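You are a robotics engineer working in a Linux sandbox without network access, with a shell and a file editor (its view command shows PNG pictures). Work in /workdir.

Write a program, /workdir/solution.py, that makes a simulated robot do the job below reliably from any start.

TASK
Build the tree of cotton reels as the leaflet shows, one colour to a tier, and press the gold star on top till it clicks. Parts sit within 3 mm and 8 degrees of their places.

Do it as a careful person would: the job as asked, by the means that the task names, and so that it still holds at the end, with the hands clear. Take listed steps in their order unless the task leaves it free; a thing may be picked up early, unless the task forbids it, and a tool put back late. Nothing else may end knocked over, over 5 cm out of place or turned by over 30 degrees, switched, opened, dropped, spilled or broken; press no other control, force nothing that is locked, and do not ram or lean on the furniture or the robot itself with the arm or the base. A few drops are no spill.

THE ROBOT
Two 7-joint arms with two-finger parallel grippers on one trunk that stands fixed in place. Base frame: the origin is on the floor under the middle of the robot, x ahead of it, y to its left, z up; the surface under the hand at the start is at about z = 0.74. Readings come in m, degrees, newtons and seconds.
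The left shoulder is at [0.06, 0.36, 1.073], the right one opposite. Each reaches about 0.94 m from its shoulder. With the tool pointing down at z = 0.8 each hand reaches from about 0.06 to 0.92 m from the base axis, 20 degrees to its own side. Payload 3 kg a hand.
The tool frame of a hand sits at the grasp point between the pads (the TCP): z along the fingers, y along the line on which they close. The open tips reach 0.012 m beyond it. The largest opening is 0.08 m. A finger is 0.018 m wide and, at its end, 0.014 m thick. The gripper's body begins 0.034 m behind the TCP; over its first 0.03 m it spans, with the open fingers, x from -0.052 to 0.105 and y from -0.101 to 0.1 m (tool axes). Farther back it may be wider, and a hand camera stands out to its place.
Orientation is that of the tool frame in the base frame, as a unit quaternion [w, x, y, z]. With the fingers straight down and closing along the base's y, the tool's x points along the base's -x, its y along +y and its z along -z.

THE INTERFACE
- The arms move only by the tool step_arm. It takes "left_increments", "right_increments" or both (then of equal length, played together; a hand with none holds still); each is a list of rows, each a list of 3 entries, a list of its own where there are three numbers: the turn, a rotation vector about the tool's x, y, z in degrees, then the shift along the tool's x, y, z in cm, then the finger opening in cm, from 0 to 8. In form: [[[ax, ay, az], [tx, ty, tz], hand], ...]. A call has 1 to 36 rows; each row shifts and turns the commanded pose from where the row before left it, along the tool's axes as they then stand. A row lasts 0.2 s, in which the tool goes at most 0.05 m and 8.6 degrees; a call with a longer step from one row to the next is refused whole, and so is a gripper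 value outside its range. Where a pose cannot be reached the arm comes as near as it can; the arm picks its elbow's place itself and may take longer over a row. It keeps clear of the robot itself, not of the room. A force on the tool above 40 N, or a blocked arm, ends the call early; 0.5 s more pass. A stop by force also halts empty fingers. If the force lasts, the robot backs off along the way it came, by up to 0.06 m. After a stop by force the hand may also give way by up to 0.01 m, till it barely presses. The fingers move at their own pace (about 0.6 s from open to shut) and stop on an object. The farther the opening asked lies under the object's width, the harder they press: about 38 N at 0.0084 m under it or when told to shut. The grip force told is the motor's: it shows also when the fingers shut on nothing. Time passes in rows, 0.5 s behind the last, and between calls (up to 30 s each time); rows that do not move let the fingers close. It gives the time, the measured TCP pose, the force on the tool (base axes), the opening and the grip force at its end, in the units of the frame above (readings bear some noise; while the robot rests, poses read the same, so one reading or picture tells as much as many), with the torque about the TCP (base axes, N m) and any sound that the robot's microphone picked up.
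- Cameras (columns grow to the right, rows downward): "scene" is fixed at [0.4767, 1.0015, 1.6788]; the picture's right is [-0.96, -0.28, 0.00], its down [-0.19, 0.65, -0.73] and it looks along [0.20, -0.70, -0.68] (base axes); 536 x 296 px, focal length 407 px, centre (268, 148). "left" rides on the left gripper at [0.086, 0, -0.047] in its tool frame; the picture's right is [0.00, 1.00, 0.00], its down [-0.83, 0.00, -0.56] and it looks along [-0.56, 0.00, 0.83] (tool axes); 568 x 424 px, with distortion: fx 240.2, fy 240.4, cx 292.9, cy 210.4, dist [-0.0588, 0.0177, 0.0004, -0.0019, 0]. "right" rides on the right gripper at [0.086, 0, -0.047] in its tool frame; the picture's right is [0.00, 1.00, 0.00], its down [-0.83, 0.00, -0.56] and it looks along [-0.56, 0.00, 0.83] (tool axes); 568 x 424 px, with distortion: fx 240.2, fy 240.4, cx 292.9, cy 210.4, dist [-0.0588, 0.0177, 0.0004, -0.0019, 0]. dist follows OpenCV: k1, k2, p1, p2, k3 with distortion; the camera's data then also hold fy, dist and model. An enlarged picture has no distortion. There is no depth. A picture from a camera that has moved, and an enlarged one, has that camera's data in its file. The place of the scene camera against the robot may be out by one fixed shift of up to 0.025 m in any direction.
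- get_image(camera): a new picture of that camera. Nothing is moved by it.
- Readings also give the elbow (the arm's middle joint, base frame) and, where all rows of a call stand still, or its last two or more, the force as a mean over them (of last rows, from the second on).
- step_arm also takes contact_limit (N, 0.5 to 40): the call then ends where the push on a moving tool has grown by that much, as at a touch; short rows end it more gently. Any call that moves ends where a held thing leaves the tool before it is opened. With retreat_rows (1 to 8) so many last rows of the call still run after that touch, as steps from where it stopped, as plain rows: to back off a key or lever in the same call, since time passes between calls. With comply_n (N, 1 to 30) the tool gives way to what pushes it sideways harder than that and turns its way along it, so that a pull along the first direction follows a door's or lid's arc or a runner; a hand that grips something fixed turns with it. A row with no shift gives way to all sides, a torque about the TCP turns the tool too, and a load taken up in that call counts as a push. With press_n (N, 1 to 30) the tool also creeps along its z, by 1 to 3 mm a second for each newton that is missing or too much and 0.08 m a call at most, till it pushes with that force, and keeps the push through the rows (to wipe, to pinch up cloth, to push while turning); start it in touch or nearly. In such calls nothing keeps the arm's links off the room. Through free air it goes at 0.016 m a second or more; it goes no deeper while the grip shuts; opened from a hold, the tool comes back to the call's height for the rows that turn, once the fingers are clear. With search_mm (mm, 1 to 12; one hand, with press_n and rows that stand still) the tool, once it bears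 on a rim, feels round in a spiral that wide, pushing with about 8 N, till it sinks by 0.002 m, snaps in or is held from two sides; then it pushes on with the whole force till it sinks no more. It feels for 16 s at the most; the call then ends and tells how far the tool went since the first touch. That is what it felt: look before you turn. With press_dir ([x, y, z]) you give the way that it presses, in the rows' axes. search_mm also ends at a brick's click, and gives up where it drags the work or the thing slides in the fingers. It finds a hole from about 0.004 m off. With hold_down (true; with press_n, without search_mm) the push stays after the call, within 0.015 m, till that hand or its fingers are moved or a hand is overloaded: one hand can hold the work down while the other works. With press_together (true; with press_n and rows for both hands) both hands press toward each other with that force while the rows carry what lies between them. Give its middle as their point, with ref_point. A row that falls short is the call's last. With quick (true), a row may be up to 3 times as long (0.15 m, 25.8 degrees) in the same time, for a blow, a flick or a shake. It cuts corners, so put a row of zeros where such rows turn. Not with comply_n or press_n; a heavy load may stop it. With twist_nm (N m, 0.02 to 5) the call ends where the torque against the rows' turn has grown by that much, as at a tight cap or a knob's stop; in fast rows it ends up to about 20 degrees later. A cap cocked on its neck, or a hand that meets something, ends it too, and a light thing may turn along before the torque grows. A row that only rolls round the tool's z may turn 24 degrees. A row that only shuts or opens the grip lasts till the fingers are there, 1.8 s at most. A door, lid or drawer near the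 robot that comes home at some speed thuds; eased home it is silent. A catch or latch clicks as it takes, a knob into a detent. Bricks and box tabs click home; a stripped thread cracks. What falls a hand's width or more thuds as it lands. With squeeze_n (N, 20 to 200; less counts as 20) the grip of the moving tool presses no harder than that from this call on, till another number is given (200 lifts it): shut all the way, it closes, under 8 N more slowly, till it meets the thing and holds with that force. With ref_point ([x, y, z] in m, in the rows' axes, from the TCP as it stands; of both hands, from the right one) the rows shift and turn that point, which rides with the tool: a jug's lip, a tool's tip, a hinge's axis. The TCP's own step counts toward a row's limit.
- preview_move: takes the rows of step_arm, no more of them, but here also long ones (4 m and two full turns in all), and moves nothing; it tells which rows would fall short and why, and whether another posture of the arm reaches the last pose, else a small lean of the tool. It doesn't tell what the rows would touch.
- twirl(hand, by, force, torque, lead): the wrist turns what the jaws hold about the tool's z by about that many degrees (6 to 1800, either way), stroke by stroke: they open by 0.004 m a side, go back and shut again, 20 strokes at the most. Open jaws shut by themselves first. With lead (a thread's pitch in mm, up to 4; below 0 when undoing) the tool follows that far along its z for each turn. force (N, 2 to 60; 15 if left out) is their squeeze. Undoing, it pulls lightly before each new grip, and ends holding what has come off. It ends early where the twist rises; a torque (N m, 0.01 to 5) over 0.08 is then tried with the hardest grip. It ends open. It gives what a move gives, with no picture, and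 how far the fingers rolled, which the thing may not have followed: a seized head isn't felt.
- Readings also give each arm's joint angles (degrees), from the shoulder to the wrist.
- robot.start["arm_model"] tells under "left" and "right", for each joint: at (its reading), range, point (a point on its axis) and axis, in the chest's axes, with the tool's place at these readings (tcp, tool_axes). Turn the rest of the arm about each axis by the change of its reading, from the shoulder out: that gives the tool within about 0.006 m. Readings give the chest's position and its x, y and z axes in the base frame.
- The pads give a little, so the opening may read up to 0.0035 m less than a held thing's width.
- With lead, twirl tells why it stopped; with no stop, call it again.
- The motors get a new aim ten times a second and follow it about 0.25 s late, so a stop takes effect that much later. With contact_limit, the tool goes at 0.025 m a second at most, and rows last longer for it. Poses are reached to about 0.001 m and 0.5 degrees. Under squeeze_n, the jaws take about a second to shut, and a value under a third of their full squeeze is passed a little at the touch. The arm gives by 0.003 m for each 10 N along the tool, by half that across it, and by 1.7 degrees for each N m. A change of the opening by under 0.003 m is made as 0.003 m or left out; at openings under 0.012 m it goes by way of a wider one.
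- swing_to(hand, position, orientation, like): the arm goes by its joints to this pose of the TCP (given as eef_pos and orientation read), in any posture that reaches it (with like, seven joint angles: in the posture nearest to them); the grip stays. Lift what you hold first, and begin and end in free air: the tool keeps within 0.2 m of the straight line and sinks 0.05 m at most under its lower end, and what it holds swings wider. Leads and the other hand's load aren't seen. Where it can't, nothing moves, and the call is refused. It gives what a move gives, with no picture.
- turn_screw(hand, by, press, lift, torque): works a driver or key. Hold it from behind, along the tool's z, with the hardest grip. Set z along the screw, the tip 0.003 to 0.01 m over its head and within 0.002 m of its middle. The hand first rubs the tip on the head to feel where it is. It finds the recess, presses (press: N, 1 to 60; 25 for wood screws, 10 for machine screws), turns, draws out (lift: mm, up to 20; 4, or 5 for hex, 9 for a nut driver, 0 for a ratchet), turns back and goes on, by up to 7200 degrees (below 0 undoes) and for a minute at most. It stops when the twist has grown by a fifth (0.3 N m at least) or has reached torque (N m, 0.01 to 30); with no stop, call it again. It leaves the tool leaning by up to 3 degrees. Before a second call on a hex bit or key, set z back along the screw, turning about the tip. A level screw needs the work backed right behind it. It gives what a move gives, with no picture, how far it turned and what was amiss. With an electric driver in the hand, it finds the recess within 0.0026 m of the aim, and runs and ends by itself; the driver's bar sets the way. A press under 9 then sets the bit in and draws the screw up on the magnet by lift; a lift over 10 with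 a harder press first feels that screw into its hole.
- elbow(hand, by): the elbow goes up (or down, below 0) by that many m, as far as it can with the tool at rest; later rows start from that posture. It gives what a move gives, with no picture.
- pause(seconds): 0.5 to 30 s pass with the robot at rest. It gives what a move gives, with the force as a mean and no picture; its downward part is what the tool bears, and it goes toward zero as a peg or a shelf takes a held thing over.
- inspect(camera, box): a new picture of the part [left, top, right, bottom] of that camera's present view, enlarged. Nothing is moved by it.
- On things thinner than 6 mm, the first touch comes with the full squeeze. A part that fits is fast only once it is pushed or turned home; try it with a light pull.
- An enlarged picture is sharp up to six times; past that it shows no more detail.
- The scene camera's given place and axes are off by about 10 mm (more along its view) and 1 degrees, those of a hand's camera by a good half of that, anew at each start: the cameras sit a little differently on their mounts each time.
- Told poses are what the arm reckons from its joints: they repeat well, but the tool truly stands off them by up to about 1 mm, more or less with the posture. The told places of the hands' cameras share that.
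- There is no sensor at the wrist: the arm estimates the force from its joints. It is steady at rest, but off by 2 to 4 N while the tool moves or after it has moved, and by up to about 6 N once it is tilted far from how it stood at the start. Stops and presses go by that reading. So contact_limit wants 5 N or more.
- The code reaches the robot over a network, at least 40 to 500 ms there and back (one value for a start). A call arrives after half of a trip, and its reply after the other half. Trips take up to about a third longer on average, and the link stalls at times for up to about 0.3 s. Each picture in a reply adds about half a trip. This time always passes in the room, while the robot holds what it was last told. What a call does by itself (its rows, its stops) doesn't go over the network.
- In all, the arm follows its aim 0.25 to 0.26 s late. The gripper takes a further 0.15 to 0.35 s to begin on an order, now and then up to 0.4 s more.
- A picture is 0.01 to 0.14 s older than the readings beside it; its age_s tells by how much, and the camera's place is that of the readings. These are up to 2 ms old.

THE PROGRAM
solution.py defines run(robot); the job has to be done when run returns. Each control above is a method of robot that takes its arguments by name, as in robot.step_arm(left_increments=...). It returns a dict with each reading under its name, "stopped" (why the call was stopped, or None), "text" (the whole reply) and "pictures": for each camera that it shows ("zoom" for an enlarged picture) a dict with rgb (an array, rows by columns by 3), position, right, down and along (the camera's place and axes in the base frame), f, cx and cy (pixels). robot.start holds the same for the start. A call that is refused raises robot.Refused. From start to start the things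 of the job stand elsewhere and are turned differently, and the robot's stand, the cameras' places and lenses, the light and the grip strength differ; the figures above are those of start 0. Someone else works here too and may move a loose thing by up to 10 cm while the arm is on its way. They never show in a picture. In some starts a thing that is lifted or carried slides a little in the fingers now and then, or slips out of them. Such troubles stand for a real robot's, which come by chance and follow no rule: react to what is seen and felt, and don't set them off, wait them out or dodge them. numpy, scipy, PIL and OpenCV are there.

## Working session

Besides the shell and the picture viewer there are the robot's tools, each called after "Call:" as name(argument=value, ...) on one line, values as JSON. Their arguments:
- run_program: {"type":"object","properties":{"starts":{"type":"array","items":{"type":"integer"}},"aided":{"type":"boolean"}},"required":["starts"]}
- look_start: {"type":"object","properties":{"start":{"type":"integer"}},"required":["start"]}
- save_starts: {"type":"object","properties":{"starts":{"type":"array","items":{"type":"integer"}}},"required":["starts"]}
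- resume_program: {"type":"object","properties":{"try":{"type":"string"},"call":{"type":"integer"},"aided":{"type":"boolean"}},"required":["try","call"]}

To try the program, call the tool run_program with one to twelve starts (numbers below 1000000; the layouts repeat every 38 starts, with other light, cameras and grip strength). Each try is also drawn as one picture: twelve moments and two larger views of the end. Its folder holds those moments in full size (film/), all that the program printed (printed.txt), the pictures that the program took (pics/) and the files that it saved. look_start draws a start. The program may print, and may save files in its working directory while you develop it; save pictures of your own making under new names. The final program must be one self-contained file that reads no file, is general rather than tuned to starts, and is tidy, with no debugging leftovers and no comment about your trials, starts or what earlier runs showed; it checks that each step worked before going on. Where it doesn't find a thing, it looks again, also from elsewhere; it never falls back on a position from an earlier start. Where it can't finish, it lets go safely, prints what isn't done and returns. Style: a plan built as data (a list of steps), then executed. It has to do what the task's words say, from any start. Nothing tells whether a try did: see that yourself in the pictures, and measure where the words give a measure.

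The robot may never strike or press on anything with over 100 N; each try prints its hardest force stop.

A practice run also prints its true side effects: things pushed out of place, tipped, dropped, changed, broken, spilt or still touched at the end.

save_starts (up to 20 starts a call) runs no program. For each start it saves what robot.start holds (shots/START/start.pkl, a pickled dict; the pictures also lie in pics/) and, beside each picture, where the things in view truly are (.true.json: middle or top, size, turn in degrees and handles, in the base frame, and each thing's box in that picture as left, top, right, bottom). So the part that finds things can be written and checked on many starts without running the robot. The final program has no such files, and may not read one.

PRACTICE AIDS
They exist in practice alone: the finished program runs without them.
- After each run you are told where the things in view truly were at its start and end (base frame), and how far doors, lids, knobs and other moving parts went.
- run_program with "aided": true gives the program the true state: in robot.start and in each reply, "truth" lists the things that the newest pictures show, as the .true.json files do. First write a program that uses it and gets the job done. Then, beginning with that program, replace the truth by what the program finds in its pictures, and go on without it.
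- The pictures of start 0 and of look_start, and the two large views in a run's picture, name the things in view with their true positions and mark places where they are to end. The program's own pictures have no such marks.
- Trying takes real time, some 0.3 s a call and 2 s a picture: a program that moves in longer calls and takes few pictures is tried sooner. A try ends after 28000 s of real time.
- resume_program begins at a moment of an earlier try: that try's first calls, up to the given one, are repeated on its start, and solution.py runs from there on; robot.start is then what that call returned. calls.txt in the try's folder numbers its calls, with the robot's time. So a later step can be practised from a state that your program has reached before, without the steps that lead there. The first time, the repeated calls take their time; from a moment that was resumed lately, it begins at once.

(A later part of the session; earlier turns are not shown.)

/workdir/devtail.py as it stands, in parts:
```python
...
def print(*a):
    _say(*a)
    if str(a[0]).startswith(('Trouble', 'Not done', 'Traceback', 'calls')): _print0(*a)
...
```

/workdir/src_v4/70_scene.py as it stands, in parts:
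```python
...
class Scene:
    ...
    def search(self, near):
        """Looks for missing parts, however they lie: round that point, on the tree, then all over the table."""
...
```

View /workdir/v/s43.png

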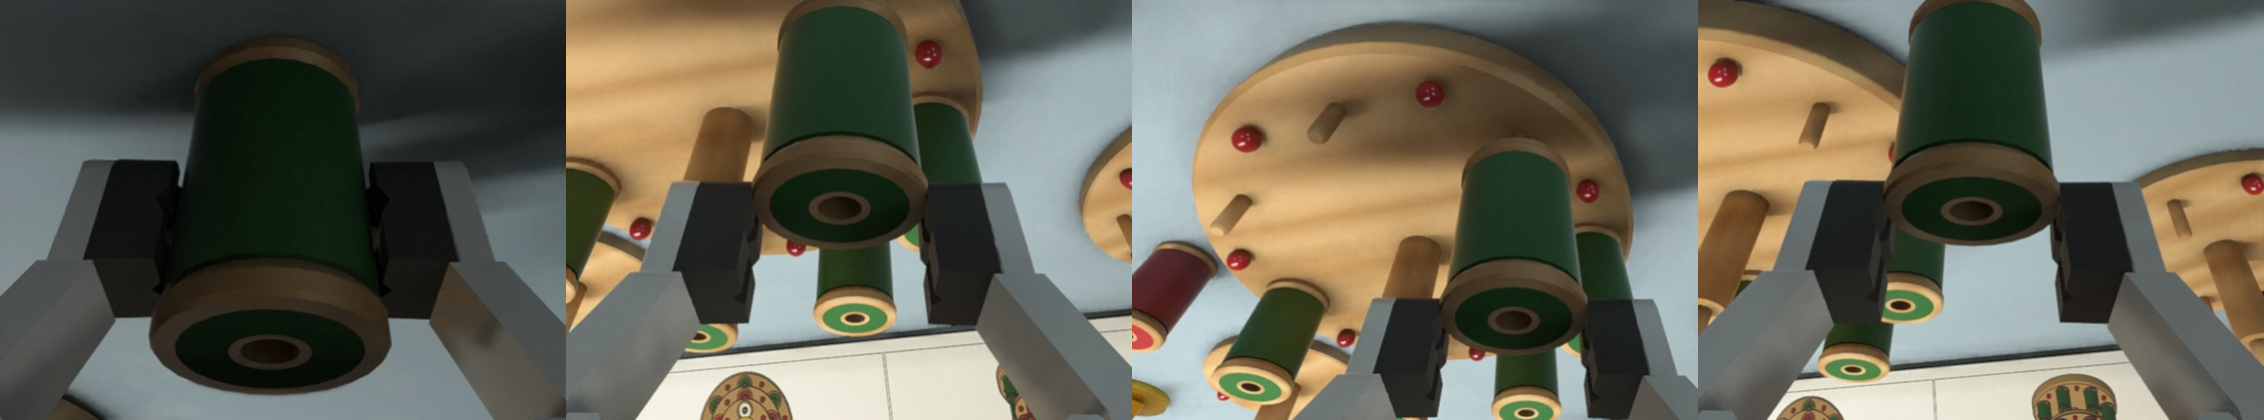

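```bash
cd /workdir && cat src/60_planning.py
```

```text
# ---------------------------------------------------------------------------------------------
# Choosing grasps
# ---------------------------------------------------------------------------------------------

MAP_LOW, MAP_SIZE, MAP_CELL = np.array([0.0, -0.9]), np.array([650, 900]), 0.002
EVERYWHERE = np.ones(MAP_SIZE, bool)
MARGINS = (0.002, 0.004, 0.008, 0.012)
ROOM_COSTS = (np.inf, 4.0, 1.5, 0.4, 0.0)   # by the number of margins that are kept
CLUTTER_HEIGHT, UNSEEN_HEIGHT = 0.045, SMALL_TIER.height
TILTS = (0, 8, 15, 22, 28, -10, -20, -28, -35, -42, -48)
FAR_TILTS, EASY_TILT = (15, 22, 28, 33, 38, 43, -22, -28, -35, -42, -48), 22
PAD_CORNER, PAD_OVERLAP = np.array([0.009, 0.0, 0.012]), 0.0035
GRIP_GAPS, DRAG_GAPS, RELEASE_GAP = (0.018, 0.010), (0.026, 0.018, 0.010), 0.010


def map_cells(points):
    cells = np.clip(np.round((points[..., :2] - MAP_LOW) / MAP_CELL).astype(int), 0, MAP_SIZE - 1)
    return cells[..., 0], cells[..., 1]


def map_points(z):
    return np.insert(np.moveaxis(np.indices(MAP_SIZE), 0, -1) * MAP_CELL + MAP_LOW, 2, z, axis=-1)


def fill_hull(image, points, value):
    hull = cv2.convexHull(np.round(16 * (np.asarray(points)[:, 1::-1] - MAP_LOW[::-1]) / MAP_CELL).astype(np.int32))
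    return cv2.fillConvexPoly(image, hull, value, shift=4)


def distance_to(cells):
    """How far each cell of the map is from the nearest of these."""
    return cv2.distanceTransform((~cells).astype(np.uint8), cv2.DIST_L2, 5) * MAP_CELL


def between(points):
    """The cells of the map that the points surround."""
    return fill_hull(np.zeros(MAP_SIZE, np.uint8), points, 1) > 0


def grown(image, by):
    width = 2 * round(by / MAP_CELL) + 1
    return cv2.dilate(image, cv2.getStructuringElement(cv2.MORPH_ELLIPSE, (width, width)))


class Ground:
    """How high the table is built up at each place, by the known parts and by whatever else is there."""

    def __init__(self, table, parts, bare=EVERYWHERE, allowed=EVERYWHERE, headroom=0.012):
        self.table, self.allowed, self.headroom = table, allowed, headroom
        heights = np.full(MAP_SIZE, table, np.float32)
        solids = [part.pose.apply(solid.corners) for part in parts for solid in part.shape.solids]
        for points in sorted(solids, key=lambda points: points[:, 2].max()):
            fill_hull(heights, points, points[:, 2].max())
        self.covered = heights > table + 0.001
        self.clutter = ~bare & (distance_to(self.covered) > 0.008)
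        self.layers = [grown(heights, margin) + margin / 2 for margin in MARGINS]

    def cost(self, points):
        """What speaks against bringing these points down from above: infinite if they would touch a part."""
        cells = map_cells(points)
        if not self.allowed[cells].all():
            return np.inf
        kept = sum(bool(np.all(points[:, 2] > layer[cells])) for layer in self.layers)
        in_clutter = np.sum(self.clutter[cells] & (points[:, 2] < self.table + CLUTTER_HEIGHT))
        return ROOM_COSTS[kept] + min(3.0, in_clutter / 20)

    def lift(self, points, unseen=UNSEEN_HEIGHT):
        """How far these points have to rise to pass over the parts, and over unseen things of that height."""
        tops = np.maximum(self.layers[-1][map_cells(points)], self.table + unseen)
        return float(np.max(tops + self.headroom - points[:, 2]))


def stance_cost(hand, stance, opening, ground):
    if not hand.reaches(stance):
        return np.inf
    stretch, roll, bend = hand.wrist(stance)
    awkward = max(0.0, stretch - 0.69) * 50 + max(0.0, roll - 60, -185 - roll) / 25 + max(0.0, 15 - bend) / 10
    failures = sum(stance.is_like(other) for other in hand.failed)
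    return abs(stance.tilt) / 25 + abs(roll) / 150 + awkward + 2 * failures + ground.cost(hand.body(stance, opening))


def hand_yaws(hand, point, first=0.0, spacing=15.0):
    """The yaws, a spacing apart from the first, through which the wrist can roll at that point."""
    ends = hand.heading(point) + hand.side * np.array(ROLL_RANGE)
    return first + spacing * np.arange(np.ceil((ends.min() - first) / spacing), (ends.max() - first) / spacing)


def star_pinches(pose, to_drag):
    """The star is taken across its level arms, by its faces, or, where it lies, by its foot.

    Taken askew by the faces of one arm, it swivels into line with the pads; that is good enough to drag it.
    """
    by_faces, by_arms = bearing(pose.R[:, 0]) - 90, bearing(pose.R[:, 1]) - 90
    height = STAR.grip_heights[0] - (0.003 if to_drag else 0.0)
    if abs(pose.R[2, 1]) < 0.3:
        yield 0.0, pose.apply(height * UP), STAR.grip_width, by_arms
    if abs(pose.R[2, 0]) < 0.3 and to_drag:
        for aside, skew in product((-0.016, 0.016), (0, 22, -22, 45, -45)):
            yield 1.0 + abs(skew) / 30, pose.apply([0.0, aside, height - 0.004]), STAR_THICKNESS, by_faces + skew
    elif abs(pose.R[2, 0]) < 0.3:
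        yield 1.0, pose.apply((height - 0.004) * UP), STAR_THICKNESS, by_faces
    if pose.lean > 45:
        yield 0.0, pose.apply(FOOT_HEIGHT / 2 * UP), 2 * FOOT_RADIUS, bearing(pose.R[:, 2])


def pinches(part, to_drag):
    """Where a part can be taken: a cost, the point, its width there, and the hand's yaw if that matters."""
    shape, pose = part.shape, part.pose
    along = bearing(pose.R[:, 2]) if pose.lean > 8 else None
    if shape is STAR:
        yield from star_pinches(pose, to_drag)
    elif shape.pegs or along is None:
        for rank, height in enumerate(shape.grip_heights):
            yield 0.7 * rank, pose.apply(height * UP), shape.grip_width, along
    else:
        for cost, rise in ((0.0, 0.003 * UP), (0.7, 0.007 * UP)):
            for share in (0.25, 0.5, 0.75):
                yield cost, pose.apply(share * shape.height * UP) + rise, shape.grip_width, along
            if abs(pose.lean - 90) < 15:
                yield cost, part.middle + rise, shape.height, along + 90


Grasp = namedtuple("Grasp", "cost stance width opening")


def by_the_tips(point, yaw, tilt):
    """The stance that has the point just inside the foremost corner of the pads."""
    way = np.sign(tilt)
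    corner = hand_axes(yaw, tilt) @ (PAD_CORNER * [-way, 1, 1])
    return Stance(point + way * PAD_OVERLAP * level(yaw) - corner, yaw, tilt)


def grasps(hand, part, ground, to_drag=False):
    """The ways in which the hand could take the part, the easiest first."""
    own, found = Ground(ground.table, [part]), []
    stance_at, tilts, gaps = (by_the_tips, FAR_TILTS, DRAG_GAPS) if to_drag else (Stance, TILTS, GRIP_GAPS)
    for extra, point, width, facing in pinches(part, to_drag):
        yaws = hand_yaws(hand, point) if facing is None else hand_yaws(hand, point, facing, 180.0)
        for stance in (stance_at(point, yaw, tilt) for yaw in yaws for tilt in tilts):
            for rank, opening in enumerate(min(width + gap, WIDEST) for gap in gaps):
                cost = extra + 1.5 * rank + stance_cost(hand, stance, opening, ground)
                if cost < np.inf and own.cost(hand.body(stance, opening)) < np.inf:
                    found.append(Grasp(cost, stance, width, opening))
                    break
    return sorted(found, key=lambda grasp: grasp.cost)


@dataclass(frozen=True, eq=False)
class Goal:
    """Where a part is to be put. With sway it may be let go leaning by that much, and turned any way."""
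    pose: Pose
    sway: float = 0.0
    dragged: bool = False   # it is drawn there over the table

    def fixes_turn(self, shape):
        return bool(shape.period) and not self.sway


def standing_stances(hand, held, goal):
    """The (cost, stance) pairs that stand the held part on the goal."""
    axis = DOWN @ held.pose.R[:, 2]
    erect = round(float(np.degrees(np.arctan2(axis[0], axis[2]))), 2)
    if abs(axis[1]) > np.sin(np.radians(8 + goal.sway / 2)):
        return
    for lean in {0.0, goal.sway / 2, goal.sway}:
        tilt = erect - np.copysign(lean, erect)
        spot = goal.pose.p + held.shape.radius * np.sin(np.radians(lean)) * UP
        if goal.fixes_turn(held.shape):
            turned = goal.pose.yaw - bearing(hand_axes(0.0, tilt) @ held.pose.R[:, 0])
            yaws = hand_yaws(hand, spot, turned, held.shape.period)
        else:
            yaws = hand_yaws(hand, spot)
        if lean <= abs(erect) and -56 < tilt < 42:
            cost = lean / 15 + max(0.0, tilt - 30, -50 - tilt)
            for yaw in yaws:
                yield cost, Stance(spot - hand_axes(yaw, tilt) @ held.pose.p, yaw, tilt)


def lying_stances(hand, held, goal):
    """The (cost, stance) pairs that lay the held reel on the goal, with either end first."""
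    axis, middle = DOWN @ held.pose.R[:, 2], Part(held.shape, goal.pose).middle
    tilt = 0.0 if abs(axis[1]) > 0.7 else round(float(wrap(np.degrees(np.arctan2(axis[0], axis[2])) - 90, 180)), 2)
    turned = bearing(goal.pose.R[:, 2]) - bearing(hand_axes(0.0, tilt) @ held.pose.R[:, 2])
    for yaw in hand_yaws(hand, middle, turned, 180.0):
        yield 0.0, Stance(middle - hand_axes(yaw, tilt) @ held.middle, yaw, tilt)


def placings(hand, held, width, goal, ground):
    """The (cost, stance) pairs in which the hand could put what it holds on the goal."""
    stances = lying_stances if goal.pose.lean > 45 else standing_stances
    costs = ((cost + stance_cost(hand, stance, width + RELEASE_GAP, ground), stance)
             for cost, stance in stances(hand, held, goal))
    return [pair for pair in costs if pair[0] < np.inf]


def best_placing(options, yaw, sparing):
    """The best of the placings for a hand that comes with that yaw. If sparing, it turns as little as may be."""
    per_degree = 1 / 8 if sparing else 1 / 200
    return min(((cost + per_degree * abs(stance.yaw - yaw), stance) for cost, stance in options),
               key=lambda pair: pair[0], default=(np.inf, None))


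Carry = namedtuple("Carry", "cost hand part grasp goal")
NO_CARRY = Carry(np.inf, None, None, None, None)


def cheapest(carries):
    return min(carries, key=lambda carry: carry.cost, default=NO_CARRY)


def best_carry(hand, part, options, goal, ground):
    """The best of the hand's grasp options for bringing the part to the goal."""
    best, known, fixed = NO_CARRY, {}, goal.fixes_turn(part.shape)
    for grasp in options:
        if grasp.cost >= best.cost:
            break
        held = part.held_at(grasp.stance.pose)
        key = tuple(np.round(np.r_[1000 * held.pose.p, 100 * held.pose.R[:, 2], grasp.stance.yaw if fixed else 0]))
        if key not in known:
            known[key] = placings(hand, held, grasp.width, goal, ground)
        cost = grasp.cost + best_placing(known[key], grasp.stance.yaw, fixed)[0]
        if cost < best.cost:
            best = Carry(cost, hand, part, grasp, goal)
    return best


class Planner:
    """Finds carries for one part among the things that stand round it."""

    def __init__(self, scene, part):
        self.scene, self.part, self.ground = scene, part, scene.ground(without=part)
        self.options = self.grasps(part)

    def grasps(self, part):
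        return {hand: grasps(hand, part, self.ground) for hand in self.scene.hands}

    def carry(self, goal, part=None):
        """The best carry to the goal: of the part where it is, or as it would be at another place."""
        options = self.grasps(part) if part else self.options
        return cheapest(best_carry(hand, part or self.part, options[hand], goal, self.ground) for hand in options)

    def spots(self, near, count):
        """Goals on the bare table, other than where the part stands."""
        part = self.part
        spots = (spot for spot in self.scene.free_spots(part.shape, near, self.ground)
                 if part.fallen or apart(spot.p, part.middle) > 0.03)
        return [Goal(spot, part.shape.sway if part.fallen else 0.0) for spot in islice(spots, count)]

    def relay(self, goal):
        """A carry to a free spot, from which the part can be taken on to the goal."""
        shoulders = np.mean([hand.shoulder for hand in self.scene.hands], axis=0)
        best = NO_CARRY
        for spot in self.spots(np.average([goal.pose.p, self.part.middle, shoulders], 0, [2, 2, 1]), 16):
            first = self.carry(spot)
            if first.cost < best.cost:
                onward = self.carry(goal, Part(self.part.shape, spot.pose))
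                best = cheapest([best, first._replace(cost=max(first.cost, onward.cost + 1.0))])
            if best.cost < 3.0:
                break
        return best

    def turn_round(self):
        """A carry that lays a fallen reel on a free spot, pointing so that it can be stood up there."""
        shape, best = self.part.shape, NO_CARRY
        for spot, way in product(self.spots(self.part.middle, 8), range(0, 180, 45)):
            laid = Part(shape, lying(shape, way).shifted(spot.pose.p))
            first = self.carry(Goal(laid.pose))
            if first.cost < best.cost:
                best = cheapest([best, first._replace(cost=first.cost + self.carry(spot, laid).cost)])
        return best

    def drag(self):
        """A carry that draws a part at the end of an arm's reach toward the shoulder, by the fingertips."""
        part, ground, carries = self.part, self.ground, []
        room = distance_to(ground.covered | ground.clutter)
        for hand in self.scene.hands:
            for grasp, swing in product(grasps(hand, part, ground, to_drag=True)[:12], (0, 25, -25, 50, -50)):
                for length in np.arange(0.01, 0.065, 0.005):
                    shift = -length * level(hand.heading(part.middle) + swing)
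                    if (room[map_cells(part.corners + shift)].min() < 0.003
                            or stance_cost(hand, grasp.stance.shifted(shift), grasp.opening, ground) == np.inf):
                        break
                    cost = grasp.cost - 50 * length * np.cos(np.radians(swing))
                    carries.append(Carry(cost, hand, part, grasp, Goal(part.pose.shifted(shift), dragged=True)))
        return cheapest(carries)

    def grasps_alone(self, to_drag):
        """The grasps that there would be with nothing round the part."""
        alone = Ground(self.ground.table, [])
        return [grasp for hand in self.scene.hands for grasp in grasps(hand, self.part, alone, to_drag)]

    def is_far(self):
        return all(abs(grasp.stance.tilt) > EASY_TILT for grasp in self.grasps_alone(to_drag=False))

    def is_beyond_reach(self):
        return not (self.grasps_alone(to_drag=False) or self.grasps_alone(to_drag=True))

    def toward(self, goal):
        """The easiest carry that gets the part to the goal, or nearer to getting there."""
        best = self.carry(goal)
        if best.cost > 3.5:
            best = cheapest([best, self.relay(goal)])
        if best.cost > 8 and self.part.fallen and not self.part.shape.period:
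            best = cheapest([best, self.turn_round()])
        if best is NO_CARRY or (best.cost > 3.5 and self.is_far()):
            best = cheapest([best, self.drag()])
        return best
```

```bash
cd /workdir && cat > t31.py <<'E'
import glob,re,numpy as np
for f in sorted(glob.glob('runs/0[012]*_start*/trace.txt'))+sorted(glob.glob('runs/0[01]*_start*/printed.txt')):
    import os
    if f.endswith('printed.txt') and os.path.exists(f.replace('printed','trace')): continue
    L=open(f).read().split('\n')
    for i,l in enumerate(L):
        m=re.match(r'Trouble: the (.*) has slipped',l)
        if not m: continue
        mv=next((x for x in L[i::-1] if ' rows ' in x),'')
        p=re.search(r'-> \[(.*?)\]',mv); p=np.array(eval(p[1])) if p else None
        out='?'
        for x in L[i+1:i+260]:
            if x.startswith(' confirm') and 'True' in x: out=re.search(r'<(.*?)>',x)[1]; break
            if x.startswith(' choose_carry'): out='next: '+(re.search(r'Carry\(\S+ \w+ <(.*?)>',x) or [0,''])[1]; break
            if 'is to be seen' in x: out='LOST'; break
        thud=any('thud' in x for x in L[i-1:i+4])
        print(f.split('/')[1],m[1],p.round(3) if p is not None else '', 'thud' if thud else '', out)
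E
python t31.py
```

```text
017_start15 green reel [0.751 0.285 0.832]  next: green reel [0.7392 0.3127 0.7404] y2.2 l0.0
017_start15 large tier [0.855 0.289 0.835]  next: large tier [0.8705 0.304  0.7403] y18.4 l0.0
017_start17 red reel [ 0.696 -0.063  0.834]  red reel [ 0.6499 -0.1172  0.7557] y-9.0 l90.0
017_start17 white reel [ 0.774 -0.138  0.821]  next: white reel [ 0.7877 -0.172   0.7395] y-0.3 l0.0
017_start17 star [ 0.776 -0.024  0.918]  star [ 0.653  -0.0635  0.7666] y-46.1 l108.2
017_start21 small tier [ 0.824 -0.053  0.853]  next: small tier [ 0.8241 -0.0559  0.7389] y10.8 l0.0
017_start21 white reel [ 0.801 -0.115  0.849]  next: white reel [ 0.81   -0.1223  0.739 ] y1.4 l0.0
017_start25 green reel [0.652 0.263 0.849]  green reel [0.5833 0.2895 0.7577] y90.5 l90.9
017_start25 white reel [ 0.696 -0.019  0.871]  white reel [ 0.7457 -0.0086  0.7574] y-77.9 l90.5
018_start27 green reel [0.675 0.222 0.853]  green reel [0.6254 0.2029 0.756 ] y-49.7 l89.1
018_start27 red reel [ 0.615 -0.113  0.832]  red reel [ 0.5982 -0.1967  0.756 ] y-6.1 l89.5
018_start28 green reel [0.772 0.321 0.85 ]  next: green reel [0.7651 0.3605 0.7397] y-1.5 l0.0
018_start30 white reel [ 0.725 -0.107  0.838]  white reel [ 0.7462 -0.0683  0.7553] y-17.7 l90.0
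020_start34 small tier [ 0.814 -0.046  0.86 ]  next: small tier [ 0.8207 -0.0622  0.7391] y-1.8 l0.0
021_start42 green reel [0.68  0.272 0.847]  green reel [0.6541 0.2732 0.7567] y-26.1 l88.7
021_start42 green reel [0.69  0.255 0.85 ] thud next: green reel [0.7375 0.4065 0.7405] y-2.0 l0.0
021_start46 green reel [0.619 0.362 0.821]  green reel [0.6176 0.3449 0.7557] y11.1 l89.0
015_start11 red reel [ 0.599 -0.187  0.927] thud LOST
015_start12 red reel [ 0.604 -0.027  0.922]  red reel [0.5818 0.0179 0.7527] y26.3 l90.5
015_start12 red reel [0.72  0.21  0.883] thud red reel [0.6787 0.3929 0.7523] y0.4 l90.4
015_start13 green reel [0.743 0.263 0.85 ]  green reel [0.7106 0.3266 0.7513] y-10.3 l89.3
015_start13 green reel [0.691 0.37  0.857]  next: green reel [0.6238 0.4212 0.7396] y-1.4 l0.0
016_start32 red reel [ 0.635 -0.082  0.848]  red reel [ 0.6593 -0.1471  0.7563] y40.2 l89.5
```

```bash
cd /workdir && python - <<'E'
import glob,re,collections
lo=collections.defaultdict(list)
for f in sorted(glob.glob('runs/0[12]*_start*/trace.txt')):
    for l in open(f):
        m=re.match(r' check_grip\(\w+\) = \w+ scores (\[.*?\]) held <(\w+ ?[a-z]*) ',l)
        if m:
            s=eval(m[1]); lo[m[2]].append((max(s),len(s),f.split('/')[1]))
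for k,v in lo.items():
    v.sort(); print(k,len(v),[x for x in v if '021_start43' not in x[2]][:6])
E
grep -n "GOOD_FIT =" -B1 -A1 src/*.py; n=$(grep -n "passed its limit" runs/021_start43/trace.txt | head -1 | cut -d: -f1); sed -n "$((n-5)),$((n+5))p" runs/021_start43/trace.txt | cut -c1-330; cat src/40_search.py
```

```text
green reel 276 [(0.71, 2, '021_start46'), (0.75, 2, '018_start27'), (0.82, 2, '018_start30'), (0.84, 2, '021_start40'), (0.86, 2, '021_start40'), (0.86, 2, '021_start40')]
large tier 36 [(0.74, 2, '017_start21'), (0.75, 2, '017_start15'), (0.77, 2, '018_start31'), (0.77, 2, '021_start40'), (0.77, 2, '021_start47'), (0.79, 2, '017_start24')]
red reel 198 [(0.64, 16, '017_start17'), (0.69, 16, '017_start17'), (0.77, 2, '020_start37'), (0.77, 2, '020_start37'), (0.81, 2, '018_start30'), (0.85, 2, '021_start47')]
small tier 54 [(0.55, 16, '017_start24'), (0.55, 16, '018_start29'), (0.56, 16, '018_start29'), (0.58, 16, '017_start24'), (0.6, 16, '017_start14'), (0.6, 16, '017_start23')]
white reel 110 [(0.57, 16, '017_start25'), (0.57, 16, '018_start51'), (0.58, 16, '018_start33'), (0.61, 2, '021_start40'), (0.61, 16, '017_start51'), (0.61, 16, '018_start51')]
star 52 [(0.7, 2, '018_start51'), (0.74, 2, '017_start21'), (0.75, 2, '020_start34'), (0.75, 2, '021_start38'), (0.75, 2, '021_start47'), (0.76, 2, '020_start37')]
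src/40_search.py-7-TUMBLED = np.array([0.01, 0.01, 0.01, 12.0, 12.0, 12.0])     # of a part that has fallen
src/40_search.py:8:GOOD_FIT = 0.4
src/40_search.py-9-
   #241 t365.8 l rows 3  -> [0.6584, 0.2509, 0.8484] F[-1.3, 1.8, 1.8] w0.0303 q[-18, 32, 29, 114, -24, 40, -154] 
   #242 t367.7 l rows 6  -> [0.6589, 0.2512, 0.8495] F[0.1, -0.5, 1.7] w0.0303 q[-23, 34, 35, 113, -29, 41, -181] 
   #245 t0.0 inspect {'camera': 'left', 'box': [226, 209, 356, 409]}
 check_grip(left) = None scores [0.01, 0.07, 0.09, 0.07, 0.03, 0.01, 0.07, 0.06, 0.05, 0.06, 0.04, 0.05, 0.09, 0.09, 0.02, 0.08] held <green reel [-0.0003  0.0002  0.0312] y164.0 l179.7> [1.8s]
   #246 t373.1 l rows 3  -> [0.6587, 0.2511, 0.8487] F[-0.5, -0.1, 2.3] w0.0303 q[-23, 34, 35, 113, -29, 41, -181] 
   #247 t376.5 l rows 15 {'contact_limit': 10.0} -> [0.6583, 0.2508, 0.7903] F[0.3, -0.1, 0.6] w0.0303 q[-20, 41, 30, 112, -34, 36, -178] ['stops so far: 1, the hardest at 40 N', 'stopped in row 14 (left hand): the force on the tool passed its limit at 40 N (the readings are from after the stop); the commanded pose is now the me
Trouble: the left hand's way down ended early: stopped in row 14 (left hand): the force on the tool passed its limit at 40 N (the readings are from after the stop); the commanded pose is now the measured one
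   #248 t377.7 l rows 3  -> [0.6585, 0.251, 0.8479] F[-0.6, -0.2, -0.1] w0.0303 q[-23, 34, 35, 113, -29, 41, -180] ['stops so far: 1, the hardest at 40 N']
   #249 t379.0 l rows 3  -> [0.6608, 0.2502, 0.8477] F[-1.1, 0.6, 0.3] w0.0303 q[-23, 35, 35, 113, -29, 41, -181] ['stops so far: 1, the hardest at 40 N']
   #251 t0.0 inspect {'camera': 'left', 'box': [226, 208, 356, 407]}
 check_grip(left) = None scores [0.01, 0.07, 0.06, 0.14, 0.04, 0.04, 0.06, 0.06, 0.02, 0.05, 0.06, 0.05, 0.08, 0.1, 0.09, 0.15] held <green reel [-0.0003  0.0002  0.0312] y164.0 l179.7> [1.8s]
# ---------------------------------------------------------------------------------------------
# Finding parts whose place is not known
# ---------------------------------------------------------------------------------------------

STANDING = np.array([0.004, 0.004, 0.0007, 0.3, 0.3, 8.0])   # freedom of a part on a level face
ROUGHLY = np.array([0.01, 0.01, 0.01, 1.5, 1.5, 8.0])        # the same, before the camera is calibrated
TUMBLED = np.array([0.01, 0.01, 0.01, 12.0, 12.0, 12.0])     # of a part that has fallen
GOOD_FIT = 0.4


@cache
def postures(shape, fallen):
    """The ways in which a part may stand, or lie, with its middle over a point of the ground."""
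    count = 4 if shape is STAR else max(1, round(np.radians(shape.period) * shape.radius / 0.005))
    spins = [turn("z", shape.period * (i / count - 0.5)) for i in range(count)]
    leans = [np.eye(3)]
    if fallen:
        leans += [turn("z", way) @ turn("y", lean) @ turn("z", -way)
                  for lean in shape.leans for way in range(0, 360, 60 if shape.pegs else 15)]
    return [resting(shape, lean @ spin) for lean in leans for spin in spins]


def resting(shape, axes):
    """The pose of a part with these axes that touches the ground and has its middle over the origin."""
    middle = axes @ (shape.height / 2 * UP)
    return Pose(-np.array([*middle[:2], np.min(shape.corners @ axes[2])]), axes)


def lying(shape, way):
    """The pose of a reel that lies over the origin with its axis at that bearing."""
    return resting(shape, turn("z", way) @ turn("y", 90))


@cache
def marks(shape, posture):
    """For each of its colours, points just inside and just outside the edges that show from above."""
    above = Camera(Pose(2 * UP, turn("x", 180)), 3000, (200, 200), (400, 400))
    edges = model_edges(above, Part(shape, posture), [], most=48)
    points = posture.apply(edges.points)
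    outward = 0.0016 * np.insert(edges.normals, 2, 0.0, axis=1) @ above.pose.R.T
    return {colour: ((points - outward)[edges.colours == colour], (points + outward)[edges.colours == colour])
            for colour in np.unique(edges.colours)}


def likely_parts(view, shapes, centre, radius, heights=(0.0,), fallen=False):
    """Slides each shape's marks over level planes at these heights over centre. The best match comes first."""
    cell, layer = 0.0015, 0.003
    half, rim = round(radius / cell), round((max(shape.radius for shape in shapes) + 0.03) / cell)
    steps = np.arange(-half - rim, half + rim + 1) * cell
    grid = centre + np.stack(np.meshgrid(steps, steps, [0.0], indexing="ij"), axis=-1)[:, :, 0]

    @cache
    def plan_view(colour, level_number):
        return sample(view.shares[colour], view.project(grid + level_number * layer * UP))

    def mean_share(colour, points):
        total = np.zeros((2 * half + 1, 2 * half + 1), np.float32)
        for i, j, k in np.round(points / [cell, cell, layer]).astype(int):
            total += plan_view(colour, k)[rim + i:rim + i + 2 * half + 1, rim + j:rim + j + 2 * half + 1]
        return total / len(points)

    found = []
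    for shape, height in product(shapes, heights):
        poses, rise = postures(shape, fallen), height * UP
        contrasts = np.array([np.min([mean_share(colour, inside + rise) - mean_share(colour, outside + rise)
                                      for colour, (inside, outside) in marks(shape, pose).items()], axis=0)
                              for pose in poses])
        best = contrasts.max(axis=0)
        for i, j in np.argwhere((best > (0.12 if fallen else 0.24)) & (best == ndimage.maximum_filter(best, 13))):
            pose = poses[contrasts[:, i, j].argmax()].shifted(grid[rim + i, rim + j] + rise)
            found.append((best[i, j], Part(shape, pose, fallen)))
    return [part for _, part in sorted(found, key=lambda pair: -pair[0])]


def fit_on_ground(view, part, others):
    """Fits a part that stands or lies on something."""
    return fit(view, part, others, TUMBLED if part.fallen else STANDING, pivot=Pose(part.middle))


def unhidden_share(view, part, others):
    low, high = view.box(part.corners)
    alone, among = (np.sum(draw(view, parts, low, high).owner == 0) for parts in ([part], [part, *others]))
    return among / max(alone, 1)


def is_there(view, part, score, others):
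    """Whether a fit with that score shows a part where none was expected."""
    return (score > (0.65 if part.shape.period else 0.5) and not any(part.meets(other) for other in others)
            and unhidden_share(view, part, others) > 0.35)


def has_gone(view, part, others):
    """Whether the view shows the part's place clearly, and no such part in it."""
    return (view.shows(part.corners, 4).all() and unhidden_share(view, part, others) > 0.6
            and fit_on_ground(view, part, others).score < GOOD_FIT)


def fit_guess(view, part, others):
    """Fits a guessed part. The star's outline tells little of its turn, so that is tried all round."""
    spins = range(0, 180, 20) if part.shape is STAR else [0]
    spun = (replace(part, pose=part.pose @ upright(0, 0, 0, by)) for by in spins)
    return max((fit_on_ground(view, each, others) for each in spun), key=lambda each: each.score)


def find_standing(view, shapes, centre, radius, known):
    """The parts of these shapes, other than the known ones, that stand on the table round centre."""
    found = []
    for guess in likely_parts(view, shapes, centre, radius):
        if not any(guess.meets(other) for other in found + known):
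            seen = fit_guess(view, guess, found + known)
            part = Part(guess.shape, seen.pose)
            if is_there(view, part, seen.score, found + known):
                found.append(part)
    return found


def find_fallen(view, shape, centre, radius, heights, known):
    """A part of that shape, other than the known ones, in any posture and at any of these heights; or None."""

    def is_new(guess):
        return all(apart(view.project(guess.middle), view.project(twin.middle)) > 0.02 * view.scale(twin.middle)
                   for twin in known if twin.shape is shape)

    guesses = filter(is_new, likely_parts(view, [shape], centre, radius, heights, fallen=True))
    fits = [fit_guess(view, guess, known) for guess in islice(guesses, 8 if shape.period else 24)]
    for seen in sorted(fits, key=lambda each: -each.score):
        part = Part(shape, seen.pose, fallen=True)
        if is_there(view, part, seen.score, known):
            return part
    return None


def find_base_roughly(view, centre, radius, hiding):
    """The base as a camera shows it whose true place is not known yet; or None."""
    for guess in likely_parts(view, [BASE], centre, radius, np.linspace(-0.03, 0.03, 7))[:4]:
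        seen = fit(view, guess, hiding, ROUGHLY)
        if seen.score > 0.55:
            return seen.pose
    return None


def solve_mount(sightings, base_pose, height_freedom):
    """Where a camera truly sits on its hand, and where the base is, from its beads in several views.

    Also gives by how far the beads' edges then miss.
    """
    freedom = np.array([0.008, 0.008, 0.012, 0.8, 0.8, 0.8, 0.02, 0.02, height_freedom, 5.0])

    def unpack(x):
        x = x * freedom
        return x[:6], base_pose.nudged([*x[6:9], 0, 0, x[9]])

    def misses(x):
        mount, pose = unpack(x)
        return np.concatenate([edge_gaps(view, pose, each.edges, each.seen, view.told.nudged(mount))
                               [each.edges.colours == RED] / view.scale(pose.p) for view, each in sightings])

    best = least_squares(lambda x: np.r_[misses(x) / 0.001, x], np.zeros(10), loss="soft_l1").x
    return *unpack(best), float(np.sqrt(np.mean(misses(best) ** 2)))
```

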